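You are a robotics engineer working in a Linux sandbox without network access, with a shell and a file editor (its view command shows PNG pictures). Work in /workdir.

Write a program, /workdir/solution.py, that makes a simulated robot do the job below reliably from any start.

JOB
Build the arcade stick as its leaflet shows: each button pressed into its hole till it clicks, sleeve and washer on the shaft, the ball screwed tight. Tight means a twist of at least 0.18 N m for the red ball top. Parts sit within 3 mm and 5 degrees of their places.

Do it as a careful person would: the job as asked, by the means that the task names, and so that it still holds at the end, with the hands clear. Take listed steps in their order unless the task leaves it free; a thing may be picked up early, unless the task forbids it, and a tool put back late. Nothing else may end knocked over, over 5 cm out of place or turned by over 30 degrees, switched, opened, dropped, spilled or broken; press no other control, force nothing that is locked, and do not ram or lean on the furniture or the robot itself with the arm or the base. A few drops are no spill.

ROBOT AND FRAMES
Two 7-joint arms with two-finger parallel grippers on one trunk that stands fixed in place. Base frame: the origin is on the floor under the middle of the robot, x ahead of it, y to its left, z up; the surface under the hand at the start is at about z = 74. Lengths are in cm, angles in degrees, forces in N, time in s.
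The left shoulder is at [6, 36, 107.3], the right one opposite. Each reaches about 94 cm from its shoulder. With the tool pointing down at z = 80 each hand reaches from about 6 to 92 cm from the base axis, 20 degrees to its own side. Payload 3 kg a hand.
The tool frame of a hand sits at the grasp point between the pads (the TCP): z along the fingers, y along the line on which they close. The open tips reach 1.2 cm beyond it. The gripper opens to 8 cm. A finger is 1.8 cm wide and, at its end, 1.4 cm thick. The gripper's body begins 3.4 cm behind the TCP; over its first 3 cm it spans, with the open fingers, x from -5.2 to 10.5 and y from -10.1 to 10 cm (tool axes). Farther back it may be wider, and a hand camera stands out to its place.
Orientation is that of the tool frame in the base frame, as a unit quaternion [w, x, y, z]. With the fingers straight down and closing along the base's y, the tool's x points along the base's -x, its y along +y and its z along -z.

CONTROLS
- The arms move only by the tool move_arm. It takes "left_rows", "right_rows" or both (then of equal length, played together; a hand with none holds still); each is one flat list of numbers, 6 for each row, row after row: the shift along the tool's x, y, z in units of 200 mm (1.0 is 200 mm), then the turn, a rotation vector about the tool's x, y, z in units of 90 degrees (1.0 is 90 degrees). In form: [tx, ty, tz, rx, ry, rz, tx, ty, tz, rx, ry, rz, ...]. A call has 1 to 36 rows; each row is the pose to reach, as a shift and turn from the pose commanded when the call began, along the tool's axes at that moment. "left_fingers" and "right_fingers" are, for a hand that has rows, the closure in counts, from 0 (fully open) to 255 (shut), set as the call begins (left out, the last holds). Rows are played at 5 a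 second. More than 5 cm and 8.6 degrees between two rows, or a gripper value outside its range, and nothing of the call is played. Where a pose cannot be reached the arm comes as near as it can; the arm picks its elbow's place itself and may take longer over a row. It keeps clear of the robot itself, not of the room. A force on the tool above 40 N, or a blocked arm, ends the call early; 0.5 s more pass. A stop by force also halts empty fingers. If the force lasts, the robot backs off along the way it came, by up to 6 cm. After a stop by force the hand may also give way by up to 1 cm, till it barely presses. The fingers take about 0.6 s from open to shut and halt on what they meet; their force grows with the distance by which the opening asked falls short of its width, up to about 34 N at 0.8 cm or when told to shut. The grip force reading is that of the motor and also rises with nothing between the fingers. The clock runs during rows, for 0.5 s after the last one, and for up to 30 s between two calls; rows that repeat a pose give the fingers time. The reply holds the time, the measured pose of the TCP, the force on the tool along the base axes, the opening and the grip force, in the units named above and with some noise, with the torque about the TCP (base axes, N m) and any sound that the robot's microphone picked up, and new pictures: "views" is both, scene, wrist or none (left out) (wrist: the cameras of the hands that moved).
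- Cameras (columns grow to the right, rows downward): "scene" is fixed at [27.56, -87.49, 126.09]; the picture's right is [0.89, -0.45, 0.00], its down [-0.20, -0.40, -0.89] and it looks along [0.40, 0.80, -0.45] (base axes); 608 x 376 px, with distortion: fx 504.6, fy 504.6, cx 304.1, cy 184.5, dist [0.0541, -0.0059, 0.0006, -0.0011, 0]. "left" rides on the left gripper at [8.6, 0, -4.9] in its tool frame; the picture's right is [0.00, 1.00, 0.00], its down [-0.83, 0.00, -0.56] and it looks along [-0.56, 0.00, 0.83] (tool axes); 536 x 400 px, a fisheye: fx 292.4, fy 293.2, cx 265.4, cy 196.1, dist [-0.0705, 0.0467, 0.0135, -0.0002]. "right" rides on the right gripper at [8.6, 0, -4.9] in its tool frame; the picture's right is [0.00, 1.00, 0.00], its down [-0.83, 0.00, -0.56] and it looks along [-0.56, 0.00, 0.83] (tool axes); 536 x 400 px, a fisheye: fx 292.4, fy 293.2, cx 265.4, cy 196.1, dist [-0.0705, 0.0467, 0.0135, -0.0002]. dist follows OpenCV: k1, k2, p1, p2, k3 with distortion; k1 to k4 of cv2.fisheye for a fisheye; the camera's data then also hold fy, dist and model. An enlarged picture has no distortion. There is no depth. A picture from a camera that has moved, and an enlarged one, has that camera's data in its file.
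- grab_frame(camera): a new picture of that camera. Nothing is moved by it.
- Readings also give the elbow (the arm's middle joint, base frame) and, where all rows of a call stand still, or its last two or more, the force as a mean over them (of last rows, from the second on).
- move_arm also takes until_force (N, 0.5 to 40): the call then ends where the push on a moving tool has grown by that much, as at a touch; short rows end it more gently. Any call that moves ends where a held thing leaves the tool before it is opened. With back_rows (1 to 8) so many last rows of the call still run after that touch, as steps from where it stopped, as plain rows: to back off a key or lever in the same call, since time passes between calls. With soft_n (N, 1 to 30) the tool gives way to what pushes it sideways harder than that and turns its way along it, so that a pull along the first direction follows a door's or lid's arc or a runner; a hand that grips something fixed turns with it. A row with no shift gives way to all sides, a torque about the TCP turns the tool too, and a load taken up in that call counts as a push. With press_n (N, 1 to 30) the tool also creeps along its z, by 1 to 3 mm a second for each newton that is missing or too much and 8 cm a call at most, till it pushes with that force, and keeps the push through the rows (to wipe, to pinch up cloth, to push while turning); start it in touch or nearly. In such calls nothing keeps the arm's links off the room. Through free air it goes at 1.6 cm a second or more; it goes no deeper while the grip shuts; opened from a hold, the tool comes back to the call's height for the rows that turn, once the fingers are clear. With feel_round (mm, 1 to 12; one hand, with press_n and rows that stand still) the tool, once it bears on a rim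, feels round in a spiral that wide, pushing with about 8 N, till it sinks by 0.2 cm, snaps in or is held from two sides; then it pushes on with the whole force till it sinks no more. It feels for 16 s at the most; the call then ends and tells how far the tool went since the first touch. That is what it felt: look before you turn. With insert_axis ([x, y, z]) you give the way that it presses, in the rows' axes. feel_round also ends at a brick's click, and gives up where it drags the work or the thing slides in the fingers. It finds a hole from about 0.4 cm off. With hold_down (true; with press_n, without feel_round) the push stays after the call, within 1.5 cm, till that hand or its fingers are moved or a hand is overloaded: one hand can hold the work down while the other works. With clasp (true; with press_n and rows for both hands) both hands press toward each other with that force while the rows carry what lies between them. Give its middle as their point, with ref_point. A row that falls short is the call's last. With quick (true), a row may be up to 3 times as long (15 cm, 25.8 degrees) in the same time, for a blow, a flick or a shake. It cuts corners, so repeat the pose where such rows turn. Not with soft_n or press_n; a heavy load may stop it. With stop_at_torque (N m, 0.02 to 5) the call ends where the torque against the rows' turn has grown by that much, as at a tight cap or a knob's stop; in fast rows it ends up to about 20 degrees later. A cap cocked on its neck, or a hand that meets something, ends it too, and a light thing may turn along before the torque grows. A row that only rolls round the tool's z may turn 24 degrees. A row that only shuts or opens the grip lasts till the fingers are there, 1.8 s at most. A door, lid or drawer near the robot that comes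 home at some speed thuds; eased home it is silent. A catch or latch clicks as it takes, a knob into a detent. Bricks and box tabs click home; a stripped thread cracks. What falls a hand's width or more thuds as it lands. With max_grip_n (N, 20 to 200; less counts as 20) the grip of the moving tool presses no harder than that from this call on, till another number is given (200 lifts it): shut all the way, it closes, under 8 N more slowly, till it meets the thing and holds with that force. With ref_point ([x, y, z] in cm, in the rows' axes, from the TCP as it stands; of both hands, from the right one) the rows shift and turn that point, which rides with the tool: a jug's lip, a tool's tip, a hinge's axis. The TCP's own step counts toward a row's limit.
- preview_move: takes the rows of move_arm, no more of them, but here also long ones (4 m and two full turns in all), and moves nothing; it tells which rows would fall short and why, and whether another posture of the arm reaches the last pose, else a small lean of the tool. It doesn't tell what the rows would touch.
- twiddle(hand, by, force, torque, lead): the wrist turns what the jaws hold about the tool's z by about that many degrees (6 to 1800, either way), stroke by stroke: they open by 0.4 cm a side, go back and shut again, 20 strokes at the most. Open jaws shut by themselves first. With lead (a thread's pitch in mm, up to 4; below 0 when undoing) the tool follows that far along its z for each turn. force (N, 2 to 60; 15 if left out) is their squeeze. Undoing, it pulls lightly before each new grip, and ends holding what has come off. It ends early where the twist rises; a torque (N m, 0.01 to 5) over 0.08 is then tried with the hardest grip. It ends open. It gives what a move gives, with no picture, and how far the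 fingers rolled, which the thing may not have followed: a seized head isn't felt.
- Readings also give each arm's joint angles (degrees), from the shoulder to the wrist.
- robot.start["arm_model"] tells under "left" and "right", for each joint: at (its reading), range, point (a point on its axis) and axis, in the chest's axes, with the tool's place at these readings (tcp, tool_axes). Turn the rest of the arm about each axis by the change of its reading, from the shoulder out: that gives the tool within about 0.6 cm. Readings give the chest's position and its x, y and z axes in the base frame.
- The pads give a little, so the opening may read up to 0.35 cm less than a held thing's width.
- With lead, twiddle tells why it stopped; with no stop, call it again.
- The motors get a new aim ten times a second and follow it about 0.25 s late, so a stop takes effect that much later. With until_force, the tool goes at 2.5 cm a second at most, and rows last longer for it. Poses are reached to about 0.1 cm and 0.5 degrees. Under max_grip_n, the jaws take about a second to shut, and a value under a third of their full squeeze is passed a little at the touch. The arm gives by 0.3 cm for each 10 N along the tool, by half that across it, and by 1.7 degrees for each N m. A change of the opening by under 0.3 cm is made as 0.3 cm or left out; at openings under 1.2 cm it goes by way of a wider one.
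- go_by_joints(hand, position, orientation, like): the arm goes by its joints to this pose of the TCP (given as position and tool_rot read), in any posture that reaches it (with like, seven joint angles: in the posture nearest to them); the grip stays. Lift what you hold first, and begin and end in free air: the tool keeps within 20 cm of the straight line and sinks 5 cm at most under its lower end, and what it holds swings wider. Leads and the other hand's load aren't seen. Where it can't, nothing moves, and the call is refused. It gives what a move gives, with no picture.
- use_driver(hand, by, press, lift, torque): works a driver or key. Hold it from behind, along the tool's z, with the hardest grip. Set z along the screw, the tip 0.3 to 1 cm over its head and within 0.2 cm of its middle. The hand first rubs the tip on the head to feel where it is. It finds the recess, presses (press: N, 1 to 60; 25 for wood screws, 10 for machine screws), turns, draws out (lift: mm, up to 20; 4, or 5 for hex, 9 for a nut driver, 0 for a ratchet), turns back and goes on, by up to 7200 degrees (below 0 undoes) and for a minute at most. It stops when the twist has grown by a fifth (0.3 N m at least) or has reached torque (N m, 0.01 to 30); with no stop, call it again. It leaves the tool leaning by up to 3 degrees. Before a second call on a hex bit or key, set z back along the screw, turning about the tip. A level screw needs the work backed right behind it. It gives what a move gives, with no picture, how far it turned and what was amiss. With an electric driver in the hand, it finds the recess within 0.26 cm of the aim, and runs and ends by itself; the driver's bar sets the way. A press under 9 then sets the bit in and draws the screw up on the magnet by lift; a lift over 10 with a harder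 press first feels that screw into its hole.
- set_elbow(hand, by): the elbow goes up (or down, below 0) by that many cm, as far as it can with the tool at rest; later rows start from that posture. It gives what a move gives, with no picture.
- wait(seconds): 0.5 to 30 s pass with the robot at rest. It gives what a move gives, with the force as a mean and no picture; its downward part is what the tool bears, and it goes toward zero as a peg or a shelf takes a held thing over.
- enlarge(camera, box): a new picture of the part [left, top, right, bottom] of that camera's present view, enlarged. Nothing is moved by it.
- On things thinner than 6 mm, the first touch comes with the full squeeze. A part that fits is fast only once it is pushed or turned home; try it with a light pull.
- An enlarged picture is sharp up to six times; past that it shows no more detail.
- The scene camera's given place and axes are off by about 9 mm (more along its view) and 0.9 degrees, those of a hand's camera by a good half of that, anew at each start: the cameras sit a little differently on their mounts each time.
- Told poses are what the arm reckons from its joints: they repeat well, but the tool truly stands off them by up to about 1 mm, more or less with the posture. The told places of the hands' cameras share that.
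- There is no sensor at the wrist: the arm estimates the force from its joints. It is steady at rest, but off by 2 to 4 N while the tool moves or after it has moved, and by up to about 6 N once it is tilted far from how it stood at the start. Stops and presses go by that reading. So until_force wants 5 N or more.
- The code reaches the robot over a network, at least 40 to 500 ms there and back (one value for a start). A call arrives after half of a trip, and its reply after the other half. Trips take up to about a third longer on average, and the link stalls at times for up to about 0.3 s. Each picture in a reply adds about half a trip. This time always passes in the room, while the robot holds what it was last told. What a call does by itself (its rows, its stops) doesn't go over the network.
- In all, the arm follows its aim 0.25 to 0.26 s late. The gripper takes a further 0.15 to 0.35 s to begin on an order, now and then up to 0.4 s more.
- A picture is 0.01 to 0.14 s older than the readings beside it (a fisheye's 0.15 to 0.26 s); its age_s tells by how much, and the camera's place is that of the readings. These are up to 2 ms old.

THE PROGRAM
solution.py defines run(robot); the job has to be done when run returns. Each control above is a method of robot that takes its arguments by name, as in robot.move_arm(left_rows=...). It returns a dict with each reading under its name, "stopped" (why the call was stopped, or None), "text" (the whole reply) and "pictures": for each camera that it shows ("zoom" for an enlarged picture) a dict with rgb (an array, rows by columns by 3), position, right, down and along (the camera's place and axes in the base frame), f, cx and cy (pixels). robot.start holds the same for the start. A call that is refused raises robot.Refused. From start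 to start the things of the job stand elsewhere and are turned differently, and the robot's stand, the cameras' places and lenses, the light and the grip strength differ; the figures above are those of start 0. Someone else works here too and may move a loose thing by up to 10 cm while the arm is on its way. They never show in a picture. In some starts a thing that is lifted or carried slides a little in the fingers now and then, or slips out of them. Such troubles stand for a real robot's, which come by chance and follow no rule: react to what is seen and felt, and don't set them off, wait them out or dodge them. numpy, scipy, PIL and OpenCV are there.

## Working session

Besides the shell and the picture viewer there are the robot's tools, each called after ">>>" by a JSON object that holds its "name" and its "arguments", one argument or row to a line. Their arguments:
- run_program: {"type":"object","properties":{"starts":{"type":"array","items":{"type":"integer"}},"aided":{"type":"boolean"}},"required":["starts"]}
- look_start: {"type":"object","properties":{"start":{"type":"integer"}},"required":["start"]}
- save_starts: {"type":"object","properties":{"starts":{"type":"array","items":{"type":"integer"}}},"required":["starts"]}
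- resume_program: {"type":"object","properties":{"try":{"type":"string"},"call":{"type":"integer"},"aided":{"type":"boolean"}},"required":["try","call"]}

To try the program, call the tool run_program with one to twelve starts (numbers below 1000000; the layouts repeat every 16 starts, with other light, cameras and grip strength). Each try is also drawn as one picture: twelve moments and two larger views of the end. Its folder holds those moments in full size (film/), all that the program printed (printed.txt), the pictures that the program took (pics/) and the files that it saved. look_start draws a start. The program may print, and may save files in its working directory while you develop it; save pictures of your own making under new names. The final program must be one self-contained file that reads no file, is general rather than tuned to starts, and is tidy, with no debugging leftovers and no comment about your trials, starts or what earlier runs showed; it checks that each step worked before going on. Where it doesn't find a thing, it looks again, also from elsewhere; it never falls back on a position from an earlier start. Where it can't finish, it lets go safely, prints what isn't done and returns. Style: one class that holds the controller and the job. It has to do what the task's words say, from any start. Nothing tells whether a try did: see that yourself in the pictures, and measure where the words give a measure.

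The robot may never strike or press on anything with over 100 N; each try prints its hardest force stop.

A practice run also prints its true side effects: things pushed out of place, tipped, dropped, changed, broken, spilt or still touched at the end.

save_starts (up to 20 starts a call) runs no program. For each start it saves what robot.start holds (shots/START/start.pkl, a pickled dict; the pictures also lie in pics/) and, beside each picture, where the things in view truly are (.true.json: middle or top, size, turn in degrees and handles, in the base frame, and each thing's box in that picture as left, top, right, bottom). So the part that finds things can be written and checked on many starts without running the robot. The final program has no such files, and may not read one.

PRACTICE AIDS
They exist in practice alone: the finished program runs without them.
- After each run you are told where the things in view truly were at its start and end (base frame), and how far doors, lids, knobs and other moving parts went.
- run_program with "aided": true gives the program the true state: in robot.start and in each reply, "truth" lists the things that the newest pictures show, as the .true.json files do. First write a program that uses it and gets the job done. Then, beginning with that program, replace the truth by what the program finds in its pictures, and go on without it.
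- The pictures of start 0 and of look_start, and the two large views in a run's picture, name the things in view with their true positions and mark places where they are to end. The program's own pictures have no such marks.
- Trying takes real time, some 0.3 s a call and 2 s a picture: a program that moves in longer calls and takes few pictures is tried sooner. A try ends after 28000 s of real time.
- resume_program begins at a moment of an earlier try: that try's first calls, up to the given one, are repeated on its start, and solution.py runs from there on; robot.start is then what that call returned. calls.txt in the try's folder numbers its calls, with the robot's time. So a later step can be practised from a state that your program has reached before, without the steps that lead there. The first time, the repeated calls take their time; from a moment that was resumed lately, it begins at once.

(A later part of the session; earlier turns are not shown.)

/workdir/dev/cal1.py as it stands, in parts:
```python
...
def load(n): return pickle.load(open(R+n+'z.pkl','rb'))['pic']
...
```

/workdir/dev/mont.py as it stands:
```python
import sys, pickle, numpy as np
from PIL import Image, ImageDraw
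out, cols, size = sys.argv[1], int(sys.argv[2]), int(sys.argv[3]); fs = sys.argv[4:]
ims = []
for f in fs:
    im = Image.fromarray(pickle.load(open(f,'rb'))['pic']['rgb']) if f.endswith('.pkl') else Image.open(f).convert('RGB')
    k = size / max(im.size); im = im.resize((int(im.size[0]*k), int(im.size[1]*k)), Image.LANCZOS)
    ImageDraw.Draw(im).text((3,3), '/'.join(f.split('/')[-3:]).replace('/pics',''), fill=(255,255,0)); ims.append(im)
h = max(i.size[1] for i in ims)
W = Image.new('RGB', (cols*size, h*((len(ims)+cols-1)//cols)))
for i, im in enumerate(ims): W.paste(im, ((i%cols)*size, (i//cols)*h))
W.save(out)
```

>>> {"name": "run_program", "arguments": {
  "starts": [1],
  "aided": true
}}

```text
start 1: the program ran to its end; ended at 306 s after 100 calls; force stops 1, the hardest at 40 N; side effects: none; picture: runs/006_start1/film.png
truly, at the start (base frame, cm): shaft sleeve middle [69.0, 23.7, 76.6], turned 162.0 degrees; red dust washer middle [61.5, 24.0, 76.5], turned -90.0 degrees; red arcade button middle [66.7, -24.9, 76.5], turned -77.0 degrees; yellow arcade button middle [63.1, -41.2, 75.3], turned -24.0 degrees; green arcade button middle [47.0, -36.9, 75.3], turned -1.0 degrees; blue arcade button middle [76.7, -27.9, 75.6], turned -77.0 degrees; orange arcade button middle [48.6, -27.3, 75.3], turned 99.0 degrees; purple arcade button middle [44.7, -4.3, 75.3], turned 98.0 degrees; white arcade button middle [47.8, 19.4, 75.3], turned 51.0 degrees; black arcade button middle [75.2, 30.8, 75.3], turned -26.0 degrees; red ball top middle [63.2, 32.2, 75.7], turned -103.0 degrees; arcade stick case middle [62.0, -4.0, 79.5], turned -90.0 degrees; arcade stick board middle [62.0, -4.0, 75.4], turned -90.0 degrees; arcade stick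 leaflet middle [88.0, -2.4, 87.3], turned -87.0 degrees
truly, at the end (base frame, cm): shaft sleeve middle [60.7, 4.3, 81.6], turned 158.0 degrees; red dust washer middle [60.7, 4.3, 80.3], turned -90.0 degrees; red arcade button middle [62.4, -5.1, 79.7], turned -77.0 degrees; yellow arcade button middle [63.8, -9.3, 79.7], turned -24.0 degrees; green arcade button middle [47.0, -36.9, 75.3], turned -1.0 degrees; blue arcade button middle [76.7, -27.9, 75.6], turned -77.0 degrees; orange arcade button middle [48.6, -27.3, 75.3], turned 99.0 degrees; purple arcade button middle [44.7, -4.3, 75.3], turned 98.0 degrees; white arcade button middle [47.8, 19.4, 75.3], turned 51.0 degrees; black arcade button middle [75.2, 30.8, 75.3], turned -26.0 degrees; red ball top middle [60.8, 4.3, 84.6], turned -127.0 degrees; arcade stick case middle [62.0, -3.9, 79.5], turned -90.0 degrees; arcade stick board middle [62.0, -4.0, 75.4], turned -90.0 degrees; arcade stick leaflet middle [88.0, -2.4, 87.3], turned -87.0 degrees
3] T [0.22, -0.29, 0.1] w 3.67 34.3 []
in 1.6 t 114.4 [60.84, 4.21, 81.78] [0.002, 0.003, 1.0, 0.001] F [-1.0, 0.6, 0.3] T [0.07, -0.21, 0.01] w 3.67 34.1 []
open t 115.7 [60.84, 4.21, 81.78] [0.002, 0.003, 1.0, 0.001] F [-1.3, 0.7, 0.2] T [0.06, -0.23, 0.01] w 4.99 0.1 []
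    red dust ([60.8, 4.2, 80.3], 0, -90.0, [80.2, 80.4])
    red dust ([60.8, 4.2, 80.3], 0, -90.0, [80.2, 80.4])
at t 120.6 [63.17, 32.19, 76.39] [-0.001, 0.003, 1.0, -0.001] F [-1.2, 1.3, 0.6] T [-0.02, 0.06, -0.02] w 5.77 0.0 ['stops so far: 1, the hardest at 40 N', 'stopped in row 5 (left hand): the force on the tool passed its limit at 40 N (the readings are from after the stop); the commanded pose is now the measured one']
grip t 122.6 [63.25, 32.15, 76.38] [0.0, 0.003, 1.0, -0.001] F [-0.5, 0.6, -0.7] T [0.02, 0.07, -0.03] w 3.24 33.8 ['stops so far: 1, the hardest at 40 N']
    red ball ([63.2, 32.2, 75.7], 1, -103.0, [74.0, 77.4])
    red ball ([60.8, 4.1, 85.5], 1, -103.0, [83.8, 87.2])
in 5.6 t 129.4 [60.92, 4.25, 85.88] [-0.002, 0.003, 1.0, 0.003] F [-4.1, 4.2, 3.6] T [0.03, -0.12, 0.13] w 3.24 33.9 ['stops so far: 1, the hardest at 40 N']
in 5.4 t 130.7 [60.92, 4.25, 85.88] [-0.002, 0.003, 1.0, 0.002] F [-4.3, 4.7, 6.2] T [0.03, -0.09, 0.12] w 3.24 33.5 ['stops so far: 1, the hardest at 40 N']
twiddle t 199.0 [60.9, 4.27, 85.63] [-0.001, 1.0, -0.008, -0.001] F [-1.9, 0.0, -1.5] T [0.06, -0.23, 0.18] w 5.07 0.1 ['stops so far: 1, the hardest at 40 N', 'fingers rolled: 1080.0', 'strokes: 7']
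    red ball ([60.8, 4.2, 84.9], 0, -104.0, [83.2, 86.6])
twiddle t 265.3 [60.8, 4.21, 85.29] [-0.004, 0.812, -0.584, 0.001] F [-1.3, 0.9, 0.1] T [0.1, 0.03, 0.05] w 5.07 0.0 ['stops so far: 1, the hardest at 40 N', 'fingers rolled: 970.0', 'strokes: 6']
    red ball ([60.8, 4.2, 84.6], 0, 4.0, [82.9, 86.3])
twiddle t 291.4 [60.79, 4.26, 85.3] [-0.002, 0.943, 0.331, 0.003] F [-0.9, 0.8, 0.6] T [0.26, 0.02, 0.28] w 5.07 0.2 ['stops so far: 1, the hardest at 40 N', 'fingers rolled: 111.0', 'strokes: 3', 'stopped: the twist at the wrist rose to the torque asked for']
    red ball ([60.8, 4.3, 84.6], 0, -126.0, [82.9, 86.2])
twiddle t 304.8 [60.8, 4.35, 85.28] [-0.003, 0.946, 0.323, 0.003] F [0.0, 1.9, -0.5] T [0.01, 0.05, 0.08] w 5.07 0.1 ['stops so far: 1, the hardest at 40 N', 'fingers rolled: 0.0', 'strokes: 2', 'stopped: the twist at the wrist rose to the torque asked for']
    red ball ([60.8, 4.3, 84.6], 0, -127.0, [82.9, 86.2])
    red ball ([60.8, 4.3, 84.6], 0, -127.0, [82.9, 86.2])
```

```bash
cd /workdir; cat runs/006_start1/printed.txt
```

```text
at t 6.8 [66.65, -24.88, 77.94] [0.0, 0.0, 1.0, 0.0] F [-0.5, 2.2, -1.1] T [-0.29, -0.09, -0.13] w 5.19 0.0 []
grip t 8.6 [66.64, -24.88, 77.95] [0.0, 0.0, 1.0, 0.0] F [-0.7, 2.2, -1.0] T [-0.3, -0.08, -0.12] w 3.16 34.8 []
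    red ([61.5, 24.0, 76.5], 0, -90.0, [76.4, 76.6])
lift t 10.2 [66.63, -24.92, 87.15] [-0.001, 0.0, 1.0, 0.0] F [-0.9, 0.9, -0.4] T [-0.05, -0.1, 0.02] w 3.16 34.1 []
    red ([61.5, 24.0, 76.5], 0, -90.0, [76.4, 76.6])
hover t 13.5 [62.35, -5.21, 83.33] [0.0, 0.0, 1.0, 0.0] F [-0.7, -0.6, -1.1] T [-0.11, -0.12, -0.08] w 3.16 34.1 []
    red ([61.5, 24.0, 76.5], 0, -90.0, [76.4, 76.6])
in 2.6 t 15.2 [62.36, -5.21, 82.78] [0.0, 0.0, 1.0, 0.0] F [0.1, 0.4, 0.3] T [-0.16, -0.05, -0.04] w 3.16 33.8 []
in 2.3 t 16.6 [62.36, -5.2, 82.48] [0.0, 0.0, 1.0, 0.0] F [-1.0, 1.6, 0.6] T [-0.27, -0.16, -0.08] w 3.16 33.7 []
in 2 t 17.9 [62.34, -5.22, 82.18] [0.0, 0.0, 1.0, 0.0] F [-0.9, 1.5, 1.0] T [-0.18, -0.1, 0.02] w 3.16 34.3 []
in 1.7 t 19.1 [62.36, -5.21, 81.9] [0.0, 0.0, 1.0, 0.0] F [0.2, 0.9, 0.1] T [-0.14, -0.01, 0.05] w 3.16 34.4 []
open t 20.6 [62.35, -5.21, 81.9] [0.0, 0.0, 1.0, 0.0] F [0.2, 0.9, 0.1] T [-0.11, 0.0, 0.05] w 4.25 0.2 []
    red ([61.5, 24.0, 76.5], 0, -90.0, [76.4, 76.6])
    red ([61.5, 24.0, 76.5], 0, -90.0, [76.4, 76.6])
shut t 23.2 [62.39, -5.19, 85.19] [0.0, 0.0, 1.0, 0.0] F [0.3, 0.3, 1.4] T [-0.24, 0.02, 0.04] w 0.66 0.0 []
press 3 t 24.5 [62.35, -5.2, 83.2] [0.0, 0.0, 1.0, 0.0] F [-2.0, 1.1, 0.5] T [-0.17, -0.17, -0.06] w 0.66 0.0 []
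press 2.7 t 25.8 [62.36, -5.2, 82.92] [0.0, 0.0, 1.0, 0.0] F [-2.2, 0.6, -0.5] T [-0.04, -0.15, -0.09] w 0.66 0.0 []
press 2.4 t 27.1 [62.36, -5.23, 82.57] [0.0, 0.0, 1.0, 0.0] F [-1.6, 0.9, -1.4] T [-0.13, -0.1, 0.01] w 0.66 0.1 []
press 2.2 t 28.4 [62.37, -5.21, 82.38] [0.0, 0.0, 1.0, 0.0] F [1.0, 1.2, -1.3] T [-0.17, 0.13, 0.0] w 0.66 0.0 []
press 2 t 29.8 [62.4, -5.2, 82.35] [0.0, 0.0, 1.0, 0.0] F [0.5, 0.9, 2.3] T [-0.15, 0.14, 0.01] w 0.66 0.1 []
press 1.8 t 31.1 [62.42, -5.17, 82.27] [0.001, 0.0, 1.0, 0.0] F [-0.6, 0.5, 5.0] T [-0.22, 0.14, 0.02] w 0.66 0.1 []
press 1.6 t 32.4 [62.43, -5.17, 82.25] [0.001, 0.0, 1.0, 0.001] F [-1.3, 1.0, 8.5] T [-0.18, 0.21, 0.05] w 0.66 0.0 []
press 1.4 t 33.7 [62.37, -5.17, 82.2] [0.0, 0.0, 1.0, 0.0] F [-4.1, -1.1, 13.1] T [-0.27, 0.23, 0.01] w 0.66 0.3 ['heard: snap']
press 1.2 t 35.0 [62.37, -5.17, 82.21] [0.001, 0.0, 1.0, 0.001] F [-5.3, -1.0, 17.2] T [-0.31, 0.25, -0.01] w 0.66 0.4 []
press 1 t 36.5 [62.39, -5.15, 82.21] [0.001, 0.0, 1.0, 0.001] F [-5.7, -0.6, 19.8] T [-0.28, 0.26, 0.0] w 0.66 0.1 []
    red ([61.5, 24.0, 76.5], 0, -90.0, [76.4, 76.6])
at t 41.8 [63.04, -41.2, 76.73] [0.001, -0.001, 1.0, -0.001] F [-2.2, 0.8, -2.6] T [-0.28, -0.17, -0.11] w 5.19 0.0 []
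grip t 43.8 [63.04, -41.2, 76.75] [0.001, -0.001, 1.0, 0.0] F [-2.3, 0.7, -2.3] T [-0.28, -0.18, -0.08] w 3.16 34.1 []
    yellow ([63.1, -41.2, 75.3], 1, -24.0, [74.0, 76.6])
lift t 45.4 [63.02, -41.19, 86.01] [0.001, -0.001, 1.0, 0.0] F [0.1, 1.2, -0.4] T [-0.16, -0.04, -0.15] w 3.16 33.9 []
    yellow ([63.1, -41.2, 84.6], 1, -24.0, [83.3, 85.9])
hover t 49.5 [63.87, -9.39, 83.25] [0.001, -0.001, 1.0, -0.001] F [-0.8, -0.7, -1.2] T [0.01, -0.08, -0.11] w 3.16 34.1 []
    yellow ([63.9, -9.4, 81.8], 1, -24.0, [80.5, 83.1])
in 2.6 t 51.1 [63.86, -9.41, 82.81] [0.001, -0.001, 1.0, -0.001] F [-0.7, 0.0, -0.4] T [-0.17, -0.03, 0.04] w 3.16 34.5 []
in 2.3 t 52.4 [63.83, -9.35, 82.65] [0.001, -0.001, 1.0, -0.001] F [-2.5, -1.9, 4.5] T [0.05, 0.06, 0.03] w 3.16 34.5 []
in 2 t 53.7 [63.83, -9.36, 82.18] [-0.001, -0.001, 1.0, -0.001] F [-3.6, -0.4, 1.5] T [-0.04, 0.03, 0.01] w 3.16 34.1 []
in 1.7 t 55.0 [63.85, -9.38, 81.86] [-0.001, -0.001, 1.0, -0.001] F [-3.6, -0.3, 0.6] T [-0.03, 0.05, 0.0] w 3.16 34.3 []
open t 56.5 [64.05, -9.62, 81.85] [0.0, 0.0, 1.0, -0.001] F [1.0, -3.4, 1.3] T [-0.19, 0.05, 0.04] w 4.1 0.0 []
    yellow ([63.8, -9.4, 79.8], 0, -24.0, [78.5, 81.1])
    yellow ([63.8, -9.4, 79.8], 0, -24.0, [78.5, 81.1])
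shut t 59.1 [63.89, -9.45, 85.22] [0.0, -0.001, 1.0, -0.001] F [-0.1, 0.0, -1.9] T [-0.08, 0.03, -0.14] w 0.55 0.0 []
press 3 t 60.4 [63.89, -9.45, 83.17] [0.0, -0.001, 1.0, -0.001] F [-2.2, 0.2, 0.2] T [-0.11, -0.33, 0.01] w 0.55 0.1 []
press 2.7 t 61.7 [63.88, -9.46, 82.91] [0.0, -0.001, 1.0, -0.001] F [-1.6, 0.2, 0.7] T [-0.14, -0.18, 0.03] w 0.55 0.1 []
press 2.4 t 63.0 [63.88, -9.43, 82.57] [0.0, -0.001, 1.0, -0.001] F [-2.3, -0.1, 1.7] T [-0.06, -0.3, 0.07] w 0.55 0.0 []
press 2.2 t 64.3 [63.88, -9.44, 82.39] [0.0, -0.001, 1.0, -0.001] F [-1.7, 0.4, 0.4] T [-0.11, -0.24, 0.06] w 0.55 0.1 []
press 2 t 65.6 [63.9, -9.42, 82.34] [0.0, -0.001, 1.0, 0.0] F [-1.7, 0.4, 2.7] T [-0.14, -0.16, 0.05] w 0.55 0.0 []
press 1.8 t 66.9 [63.95, -9.39, 82.31] [0.001, -0.001, 1.0, 0.0] F [-2.4, 0.0, 5.0] T [-0.15, -0.12, 0.05] w 0.55 0.0 []
press 1.6 t 68.4 [63.96, -9.38, 82.28] [0.0, -0.001, 1.0, 0.0] F [-5.2, -1.6, 9.7] T [-0.15, -0.07, 0.04] w 0.55 0.1 []
press 1.4 t 69.7 [63.9, -9.41, 82.22] [0.0, -0.002, 1.0, 0.0] F [-6.4, -2.6, 13.3] T [-0.13, -0.07, 0.08] w 0.55 0.1 ['heard: snap']
press 1.2 t 70.9 [63.9, -9.41, 82.22] [0.0, -0.002, 1.0, 0.0] F [-7.1, -3.3, 15.2] T [-0.14, -0.07, 0.06] w 0.55 0.0 []
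press 1 t 72.3 [63.93, -9.41, 82.22] [0.001, -0.002, 1.0, 0.0] F [-8.2, -3.7, 18.6] T [-0.11, -0.08, 0.03] w 0.55 0.0 []
    yellow ([63.8, -9.4, 79.7], 0, -24.0, [78.4, 81.0])
at t 81.9 [68.94, 23.65, 77.95] [0.002, 0.003, 1.0, 0.0] F [-0.7, -0.6, -0.2] T [0.24, 0.04, -0.02] w 3.28 0.0 []
grip t 83.4 [68.95, 23.66, 77.95] [0.002, 0.003, 1.0, 0.0] F [-0.6, -0.6, -0.4] T [0.2, 0.12, 0.01] w 1.17 34.2 []
    shaft ([69.0, 23.6, 76.7], 1, 159.0, [75.3, 78.0])
    shaft ([60.8, 4.2, 85.6], 1, 159.0, [84.3, 87.0])
in 6 t 89.8 [60.84, 4.17, 86.18] [0.002, 0.003, 1.0, 0.0] F [-0.8, 0.9, 0.1] T [-0.01, 0.06, 0.19] w 1.17 34.3 []
in 5.5 t 91.1 [60.84, 4.17, 85.71] [0.002, 0.003, 1.0, 0.0] F [-1.0, 0.6, -0.1] T [0.07, -0.16, 0.04] w 1.17 33.9 []
in 5 t 92.4 [60.88, 4.2, 85.5] [0.002, 0.003, 1.0, 0.001] F [-2.2, 2.2, 6.1] T [0.21, 0.05, 0.11] w 1.17 33.3 []
in 4.5 t 93.7 [60.8, 4.22, 84.71] [0.002, 0.002, 1.0, 0.001] F [0.0, 2.4, 0.6] T [0.28, -0.07, 0.27] w 1.17 34.4 []
in 4 t 95.0 [60.8, 4.24, 84.18] [0.002, 0.003, 1.0, 0.001] F [-0.4, 2.1, 0.6] T [0.16, -0.02, 0.13] w 1.17 33.9 []
open t 96.2 [60.77, 4.2, 84.17] [0.002, 0.003, 1.0, 0.001] F [-0.7, -0.3, 0.6] T [0.11, 0.12, 0.17] w 2.96 0.0 []
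    shaft ([60.8, 4.3, 81.6], 0, 158.0, [80.2, 82.9])
    shaft ([60.8, 4.3, 81.6], 0, 158.0, [80.2, 82.9])
at t 100.7 [61.52, 24.03, 77.02] [0.002, 0.003, 1.0, 0.001] F [-0.9, 0.9, -0.5] T [0.12, -0.14, 0.18] w 5.77 0.1 []
grip t 102.9 [61.52, 24.03, 77.02] [0.002, 0.003, 1.0, 0.001] F [-0.9, 0.9, -0.6] T [0.12, -0.14, 0.17] w 3.67 34.1 []
    red dust ([61.5, 24.0, 76.5], 1, -90.0, [76.4, 76.7])
    red dust ([60.7, 4.2, 84.4], 1, -90.0, [84.3, 84.6])
in 3.5 t 109.2 [60.76, 4.21, 83.69] [0.002, 0.003, 1.0, 0.001] F [-0.9, 0.5, 0.3] T [0.03, -0.01, 0.19] w 3.67 34.0 []
in 3.2 t 110.5 [60.83, 4.21, 83.49] [0.002, 0.003, 1.0, 0.001] F [-0.9, 0.2, 2.5] T [0.21, -0.13, 0.16] w 3.67 33.8 []
in 2.9 t 111.8 [60.83, 4.21, 83.08] [0.002, 0.003, 1.0, 0.001] F [-1.9, 0.3, -0.9] T [0.17, -0.17, 0.07] w 3.67 34.4 []
in 2.5 t 113.1 [60.85, 4.22, 82.74] [0.002, 0.003, 1.0, 0.001] F [-1.8, 0.1, -0.3] T [0.22, -0.29, 0.1] w 3.67 34.3 []
in 1.6 t 114.4 [60.84, 4.21, 81.78] [0.002, 0.003, 1.0, 0.001] F [-1.0, 0.6, 0.3] T [0.07, -0.21, 0.01] w 3.67 34.1 []
open t 115.7 [60.84, 4.21, 81.78] [0.002, 0.003, 1.0, 0.001] F [-1.3, 0.7, 0.2] T [0.06, -0.23, 0.01] w 4.99 0.1 []
    red dust ([60.8, 4.2, 80.3], 0, -90.0, [80.2, 80.4])
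    red dust ([60.8, 4.2, 80.3], 0, -90.0, [80.2, 80.4])
at t 120.6 [63.17, 32.19, 76.39] [-0.001, 0.003, 1.0, -0.001] F [-1.2, 1.3, 0.6] T [-0.02, 0.06, -0.02] w 5.77 0.0 ['stops so far: 1, the hardest at 40 N', 'stopped in row 5 (left hand): the force on the tool passed its limit at 40 N (the readings are from after the stop); the commanded pose is now the measured one']
grip t 122.6 [63.25, 32.15, 76.38] [0.0, 0.003, 1.0, -0.001] F [-0.5, 0.6, -0.7] T [0.02, 0.07, -0.03] w 3.24 33.8 ['stops so far: 1, the hardest at 40 N']
    red ball ([63.2, 32.2, 75.7], 1, -103.0, [74.0, 77.4])
    red ball ([60.8, 4.1, 85.5], 1, -103.0, [83.8, 87.2])
in 5.6 t 129.4 [60.92, 4.25, 85.88] [-0.002, 0.003, 1.0, 0.003] F [-4.1, 4.2, 3.6] T [0.03, -0.12, 0.13] w 3.24 33.9 ['stops so far: 1, the hardest at 40 N']
in 5.4 t 130.7 [60.92, 4.25, 85.88] [-0.002, 0.003, 1.0, 0.002] F [-4.3, 4.7, 6.2] T [0.03, -0.09, 0.12] w 3.24 33.5 ['stops so far: 1, the hardest at 40 N']
twiddle t 199.0 [60.9, 4.27, 85.63] [-0.001, 1.0, -0.008, -0.001] F [-1.9, 0.0, -1.5] T [0.06, -0.23, 0.18] w 5.07 0.1 ['stops so far: 1, the hardest at 40 N', 'fingers rolled: 1080.0', 'strokes: 7']
    red ball ([60.8, 4.2, 84.9], 0, -104.0, [83.2, 86.6])
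twiddle t 265.3 [60.8, 4.21, 85.29] [-0.004, 0.812, -0.584, 0.001] F [-1.3, 0.9, 0.1] T [0.1, 0.03, 0.05] w 5.07 0.0 ['stops so far: 1, the hardest at 40 N', 'fingers rolled: 970.0', 'strokes: 6']
    red ball ([60.8, 4.2, 84.6], 0, 4.0, [82.9, 86.3])
twiddle t 291.4 [60.79, 4.26, 85.3] [-0.002, 0.943, 0.331, 0.003] F [-0.9, 0.8, 0.6] T [0.26, 0.02, 0.28] w 5.07 0.2 ['stops so far: 1, the hardest at 40 N', 'fingers rolled: 111.0', 'strokes: 3', 'stopped: the twist at the wrist rose to the torque asked for']
    red ball ([60.8, 4.3, 84.6], 0, -126.0, [82.9, 86.2])
twiddle t 304.8 [60.8, 4.35, 85.28] [-0.003, 0.946, 0.323, 0.003] F [0.0, 1.9, -0.5] T [0.01, 0.05, 0.08] w 5.07 0.1 ['stops so far: 1, the hardest at 40 N', 'fingers rolled: 0.0', 'strokes: 2', 'stopped: the twist at the wrist rose to the torque asked for']
    red ball ([60.8, 4.3, 84.6], 0, -127.0, [82.9, 86.2])
    red ball ([60.8, 4.3, 84.6], 0, -127.0, [82.9, 86.2])
```

```bash
cd /workdir; R=runs/006_start1; ls $R/pics/*.png | tr '\n' ' '; python3 dev/mont.py pics/m0.png 4 500 $R/{redheld,redhover,yellowheld,yellowhover,sleevehover,washerhover,ballhover}.pkl $(ls $R/pics/*left.png | tail -1) $(ls $R/pics/*right.png | sed -n '2p;4p;5p;7p'); ls -la --time-style=full-iso $R/solution.py $R/film.png solution.py
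```

```text
runs/006_start1/pics/000_left.png runs/006_start1/pics/000_right.png runs/006_start1/pics/000_scene.png runs/006_start1/pics/005_right.png runs/006_start1/pics/006_right.png runs/006_start1/pics/007_zoom.png runs/006_start1/pics/010_right.png runs/006_start1/pics/011_zoom.png runs/006_start1/pics/017_right.png runs/006_start1/pics/018_right.png runs/006_start1/pics/033_right.png runs/006_start1/pics/037_right.png runs/006_start1/pics/038_right.png runs/006_start1/pics/040_zoom.png runs/006_start1/pics/042_right.png runs/006_start1/pics/043_zoom.png runs/006_start1/pics/049_right.png runs/006_start1/pics/051_right.png runs/006_start1/pics/066_right.png runs/006_start1/pics/071_left.png runs/006_start1/pics/075_left.png runs/006_start1/pics/076_zoom.png runs/006_start1/pics/083_left.png runs/006_start1/pics/085_left.png runs/006_start1/pics/088_left.png runs/006_start1/pics/092_left.png runs/006_start1/pics/093_zoom.png runs/006_start1/pics/100_left.png runs/006_start1/pics/102_left.png runs/006_start1/pics/105_left.png runs/006_start1/pics/109_left.png runs/006_start1/pics/110_zoom.png runs/006_start1/pics/116_left.png runs/006_start1/pics/119_left.png runs/006_start1/pics/122_left.png runs/006_start1/pics/124_left.png runs/006_start1/pics/125_left.png runs/006_start1/pics/125_scene.png -rw-r--r-- 1 agent agent 1569105 1970-01-01 00:00:00.000000000 +0000 runs/006_start1/film.png
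-rw-r--r-- 1 agent agent    6850 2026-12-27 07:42:58.678239995 +0000 runs/006_start1/solution.py
-rw-r--r-- 1 agent agent    6850 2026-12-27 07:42:28.357915927 +0000 solution.py
```

View /workdir/pics/m0.png

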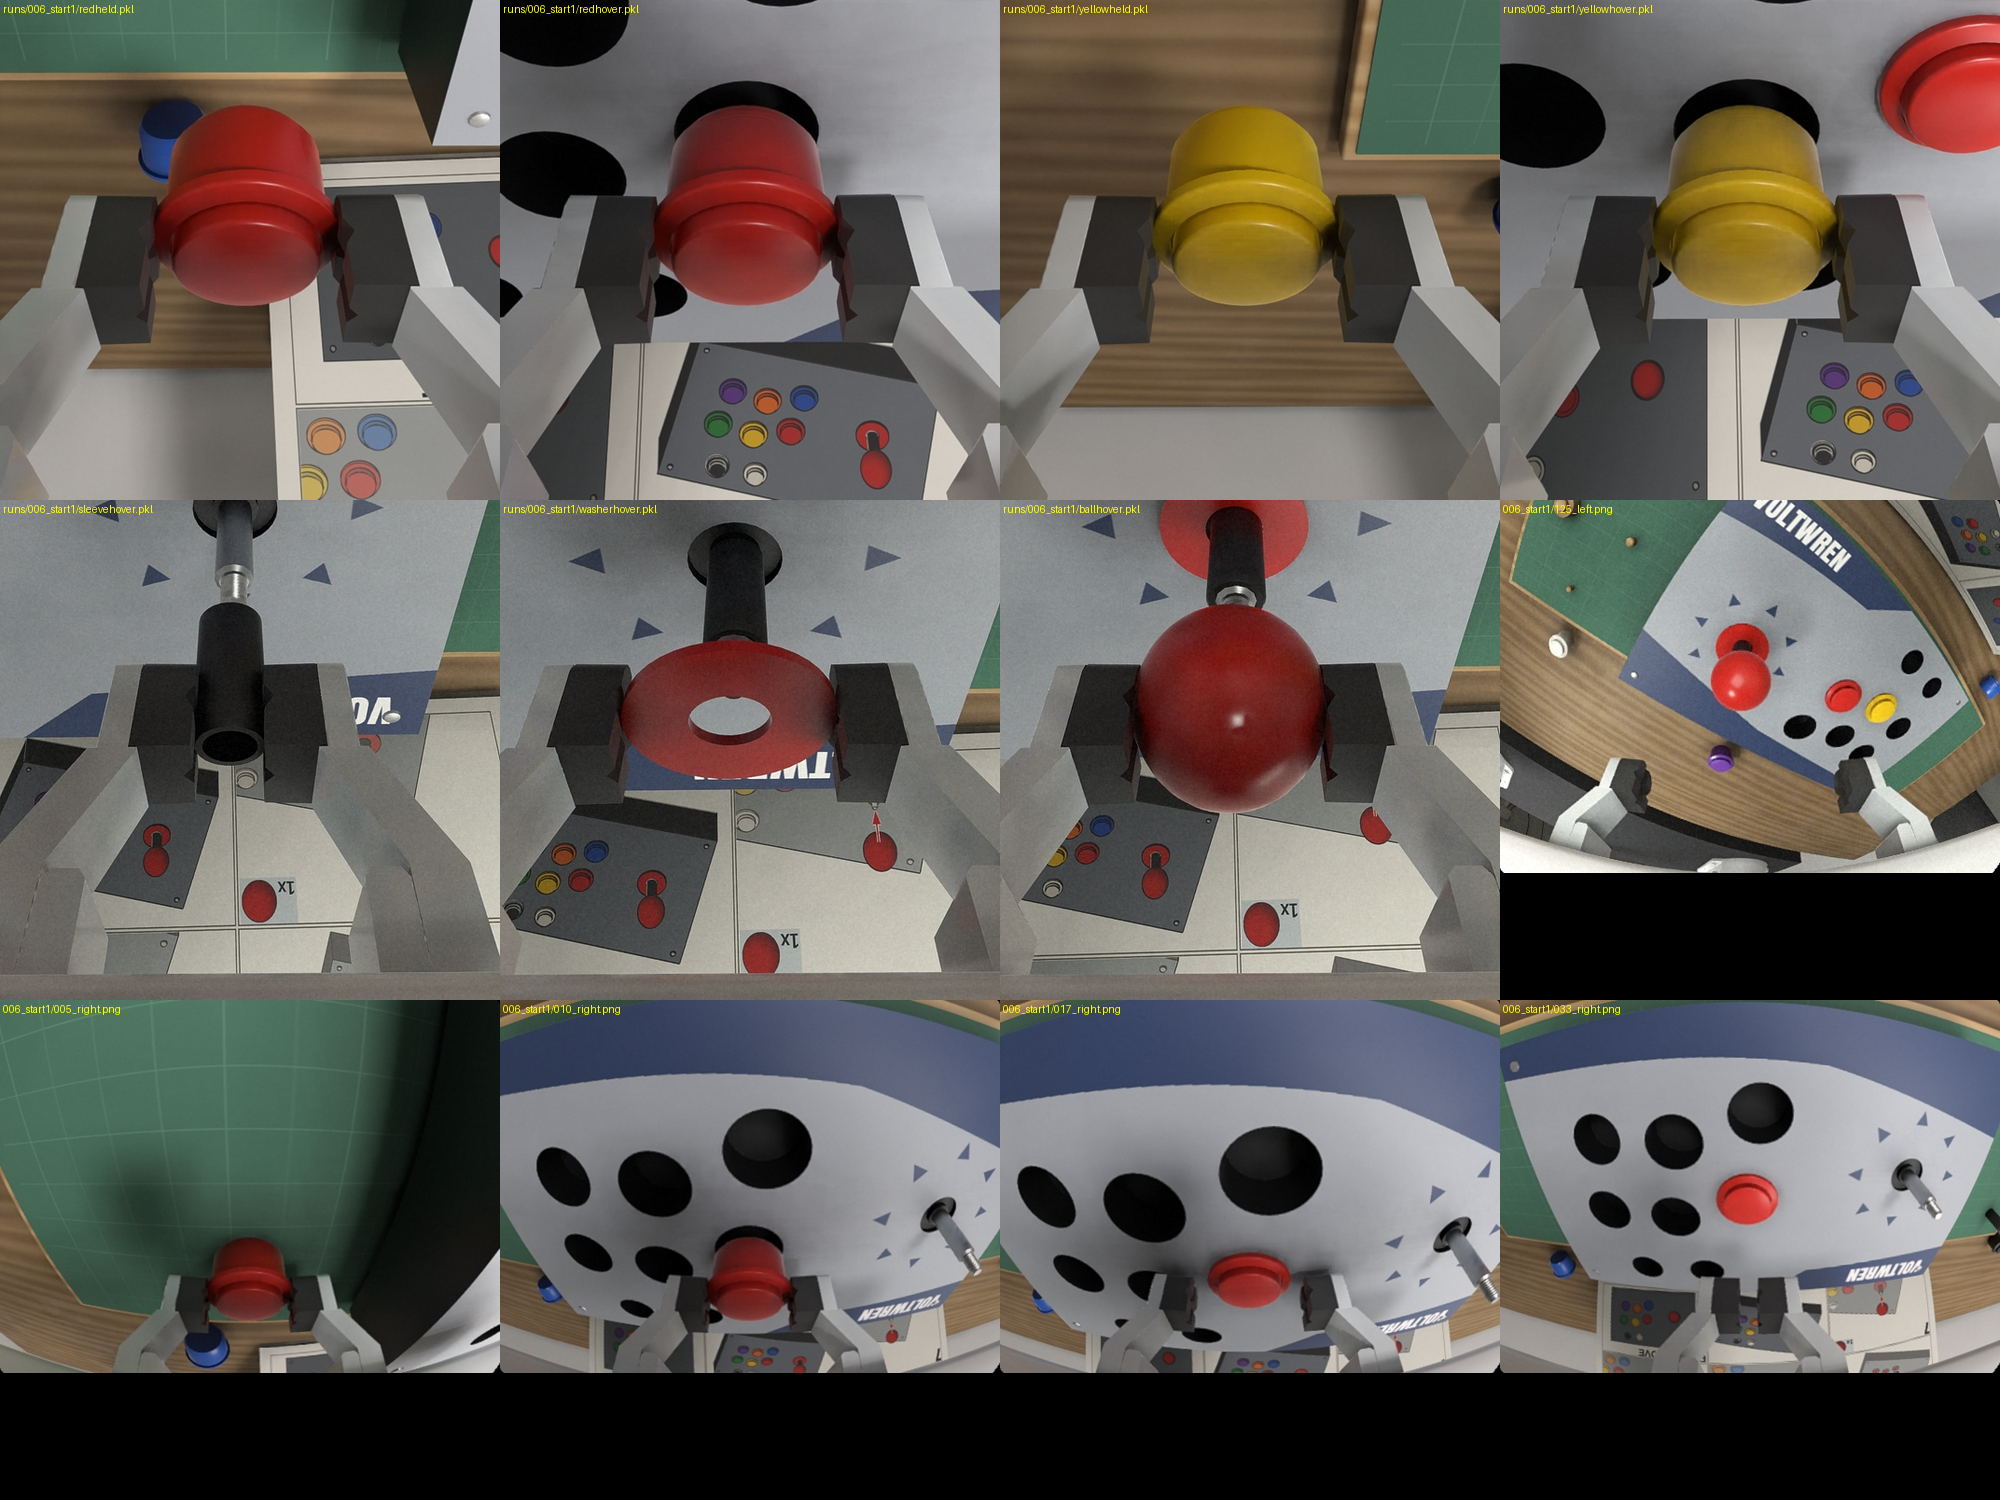

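>>> {"name": "save_starts", "arguments": {
  "starts": [16,17,18,19,20,21,22,23,24,25,26,27,28,29,30,31,32,33,34,35]
}}

```text
shots/16: start.pkl, pics/000_scene.true.json, pics/000_right.true.json, pics/000_left.true.json
shots/17: start.pkl, pics/000_scene.true.json, pics/000_right.true.json, pics/000_left.true.json
shots/18: start.pkl, pics/000_scene.true.json, pics/000_right.true.json, pics/000_left.true.json
shots/19: start.pkl, pics/000_scene.true.json, pics/000_right.true.json, pics/000_left.true.json
shots/20: start.pkl, pics/000_scene.true.json, pics/000_right.true.json, pics/000_left.true.json
shots/21: start.pkl, pics/000_scene.true.json, pics/000_right.true.json, pics/000_left.true.json
shots/22: start.pkl, pics/000_scene.true.json, pics/000_right.true.json, pics/000_left.true.json
shots/23: start.pkl, pics/000_scene.true.json, pics/000_right.true.json, pics/000_left.true.json
shots/24: start.pkl, pics/000_scene.true.json, pics/000_right.true.json, pics/000_left.true.json
shots/25: start.pkl, pics/000_scene.true.json, pics/000_right.true.json, pics/000_left.true.json
shots/26: start.pkl, pics/000_scene.true.json, pics/000_right.true.json, pics/000_left.true.json
shots/27: start.pkl, pics/000_scene.true.json, pics/000_right.true.json, pics/000_left.true.json
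shots/28: start.pkl, pics/000_scene.true.json, pics/000_right.true.json, pics/000_left.true.json
shots/29: start.pkl, pics/000_scene.true.json, pics/000_right.true.json, pics/000_left.true.json
shots/30: start.pkl, pics/000_scene.true.json, pics/000_right.true.json, pics/000_left.true.json
shots/31: start.pkl, pics/000_scene.true.json, pics/000_right.true.json, pics/000_left.true.json
shots/32: start.pkl, pics/000_scene.true.json, pics/000_right.true.json, pics/000_left.true.json
shots/33: start.pkl, pics/000_scene.true.json, pics/000_right.true.json, pics/000_left.true.json
shots/34: start.pkl, pics/000_scene.true.json, pics/000_right.true.json, pics/000_left.true.json
shots/35: start.pkl, pics/000_scene.true.json, pics/000_right.true.json, pics/000_left.true.json
```

>>> {"name": "save_starts", "arguments": {
  "starts": [36,37,38,39,40,41,42,43,44,45,46,47,48,49,50,51,52,53,54,55]
}}

```text
shots/36: start.pkl, pics/000_scene.true.json, pics/000_right.true.json, pics/000_left.true.json
shots/37: start.pkl, pics/000_scene.true.json, pics/000_right.true.json, pics/000_left.true.json
shots/38: start.pkl, pics/000_scene.true.json, pics/000_right.true.json, pics/000_left.true.json
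shots/39: start.pkl, pics/000_scene.true.json, pics/000_right.true.json, pics/000_left.true.json
shots/40: start.pkl, pics/000_scene.true.json, pics/000_right.true.json, pics/000_left.true.json
shots/41: start.pkl, pics/000_scene.true.json, pics/000_right.true.json, pics/000_left.true.json
shots/42: start.pkl, pics/000_scene.true.json, pics/000_right.true.json, pics/000_left.true.json
shots/43: start.pkl, pics/000_scene.true.json, pics/000_right.true.json, pics/000_left.true.json
shots/44: start.pkl, pics/000_scene.true.json, pics/000_right.true.json, pics/000_left.true.json
shots/45: start.pkl, pics/000_scene.true.json, pics/000_right.true.json, pics/000_left.true.json
shots/46: start.pkl, pics/000_scene.true.json, pics/000_right.true.json, pics/000_left.true.json
shots/47: start.pkl, pics/000_scene.true.json, pics/000_right.true.json, pics/000_left.true.json
shots/48: start.pkl, pics/000_scene.true.json, pics/000_right.true.json, pics/000_left.true.json
shots/49: start.pkl, pics/000_scene.true.json, pics/000_right.true.json, pics/000_left.true.json
shots/50: start.pkl, pics/000_scene.true.json, pics/000_right.true.json, pics/000_left.true.json
shots/51: start.pkl, pics/000_scene.true.json, pics/000_right.true.json, pics/000_left.true.json
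shots/52: start.pkl, pics/000_scene.true.json, pics/000_right.true.json, pics/000_left.true.json
shots/53: start.pkl, pics/000_scene.true.json, pics/000_right.true.json, pics/000_left.true.json
shots/54: start.pkl, pics/000_scene.true.json, pics/000_right.true.json, pics/000_left.true.json
shots/55: start.pkl, pics/000_scene.true.json, pics/000_right.true.json, pics/000_left.true.json
```

```bash
cd /workdir; python3 - <<'EOF'
import json,pickle
for s in (1,17,33,49,8,24,40,13,29,45):
    T={}
    for c in ['scene','left','right']:
        for t in json.load(open(f'shots/{s}/pics/000_{c}.true.json'))['things']:
            T.setdefault(t['name'],t)
    d=pickle.load(open(f'shots/{s}/start.pkl','rb'))
    print(s,d['left_position'],d['left']['f'],d['left']['dist'],[(n[:9],T[n]['centre'],T[n]['yaw']) for n in ('red arcade button','arcade stick leaflet','arcade stick case') if n in T])
EOF
python3 dev/mont.py pics/m0.png 5 420 $(for i in $(seq 16 45); do echo shots/$i/pics/000_left.png; done)
```

```text
Traceback (most recent call last):
  File "<stdin>", line 8, in <module>
KeyError: 'left'
```

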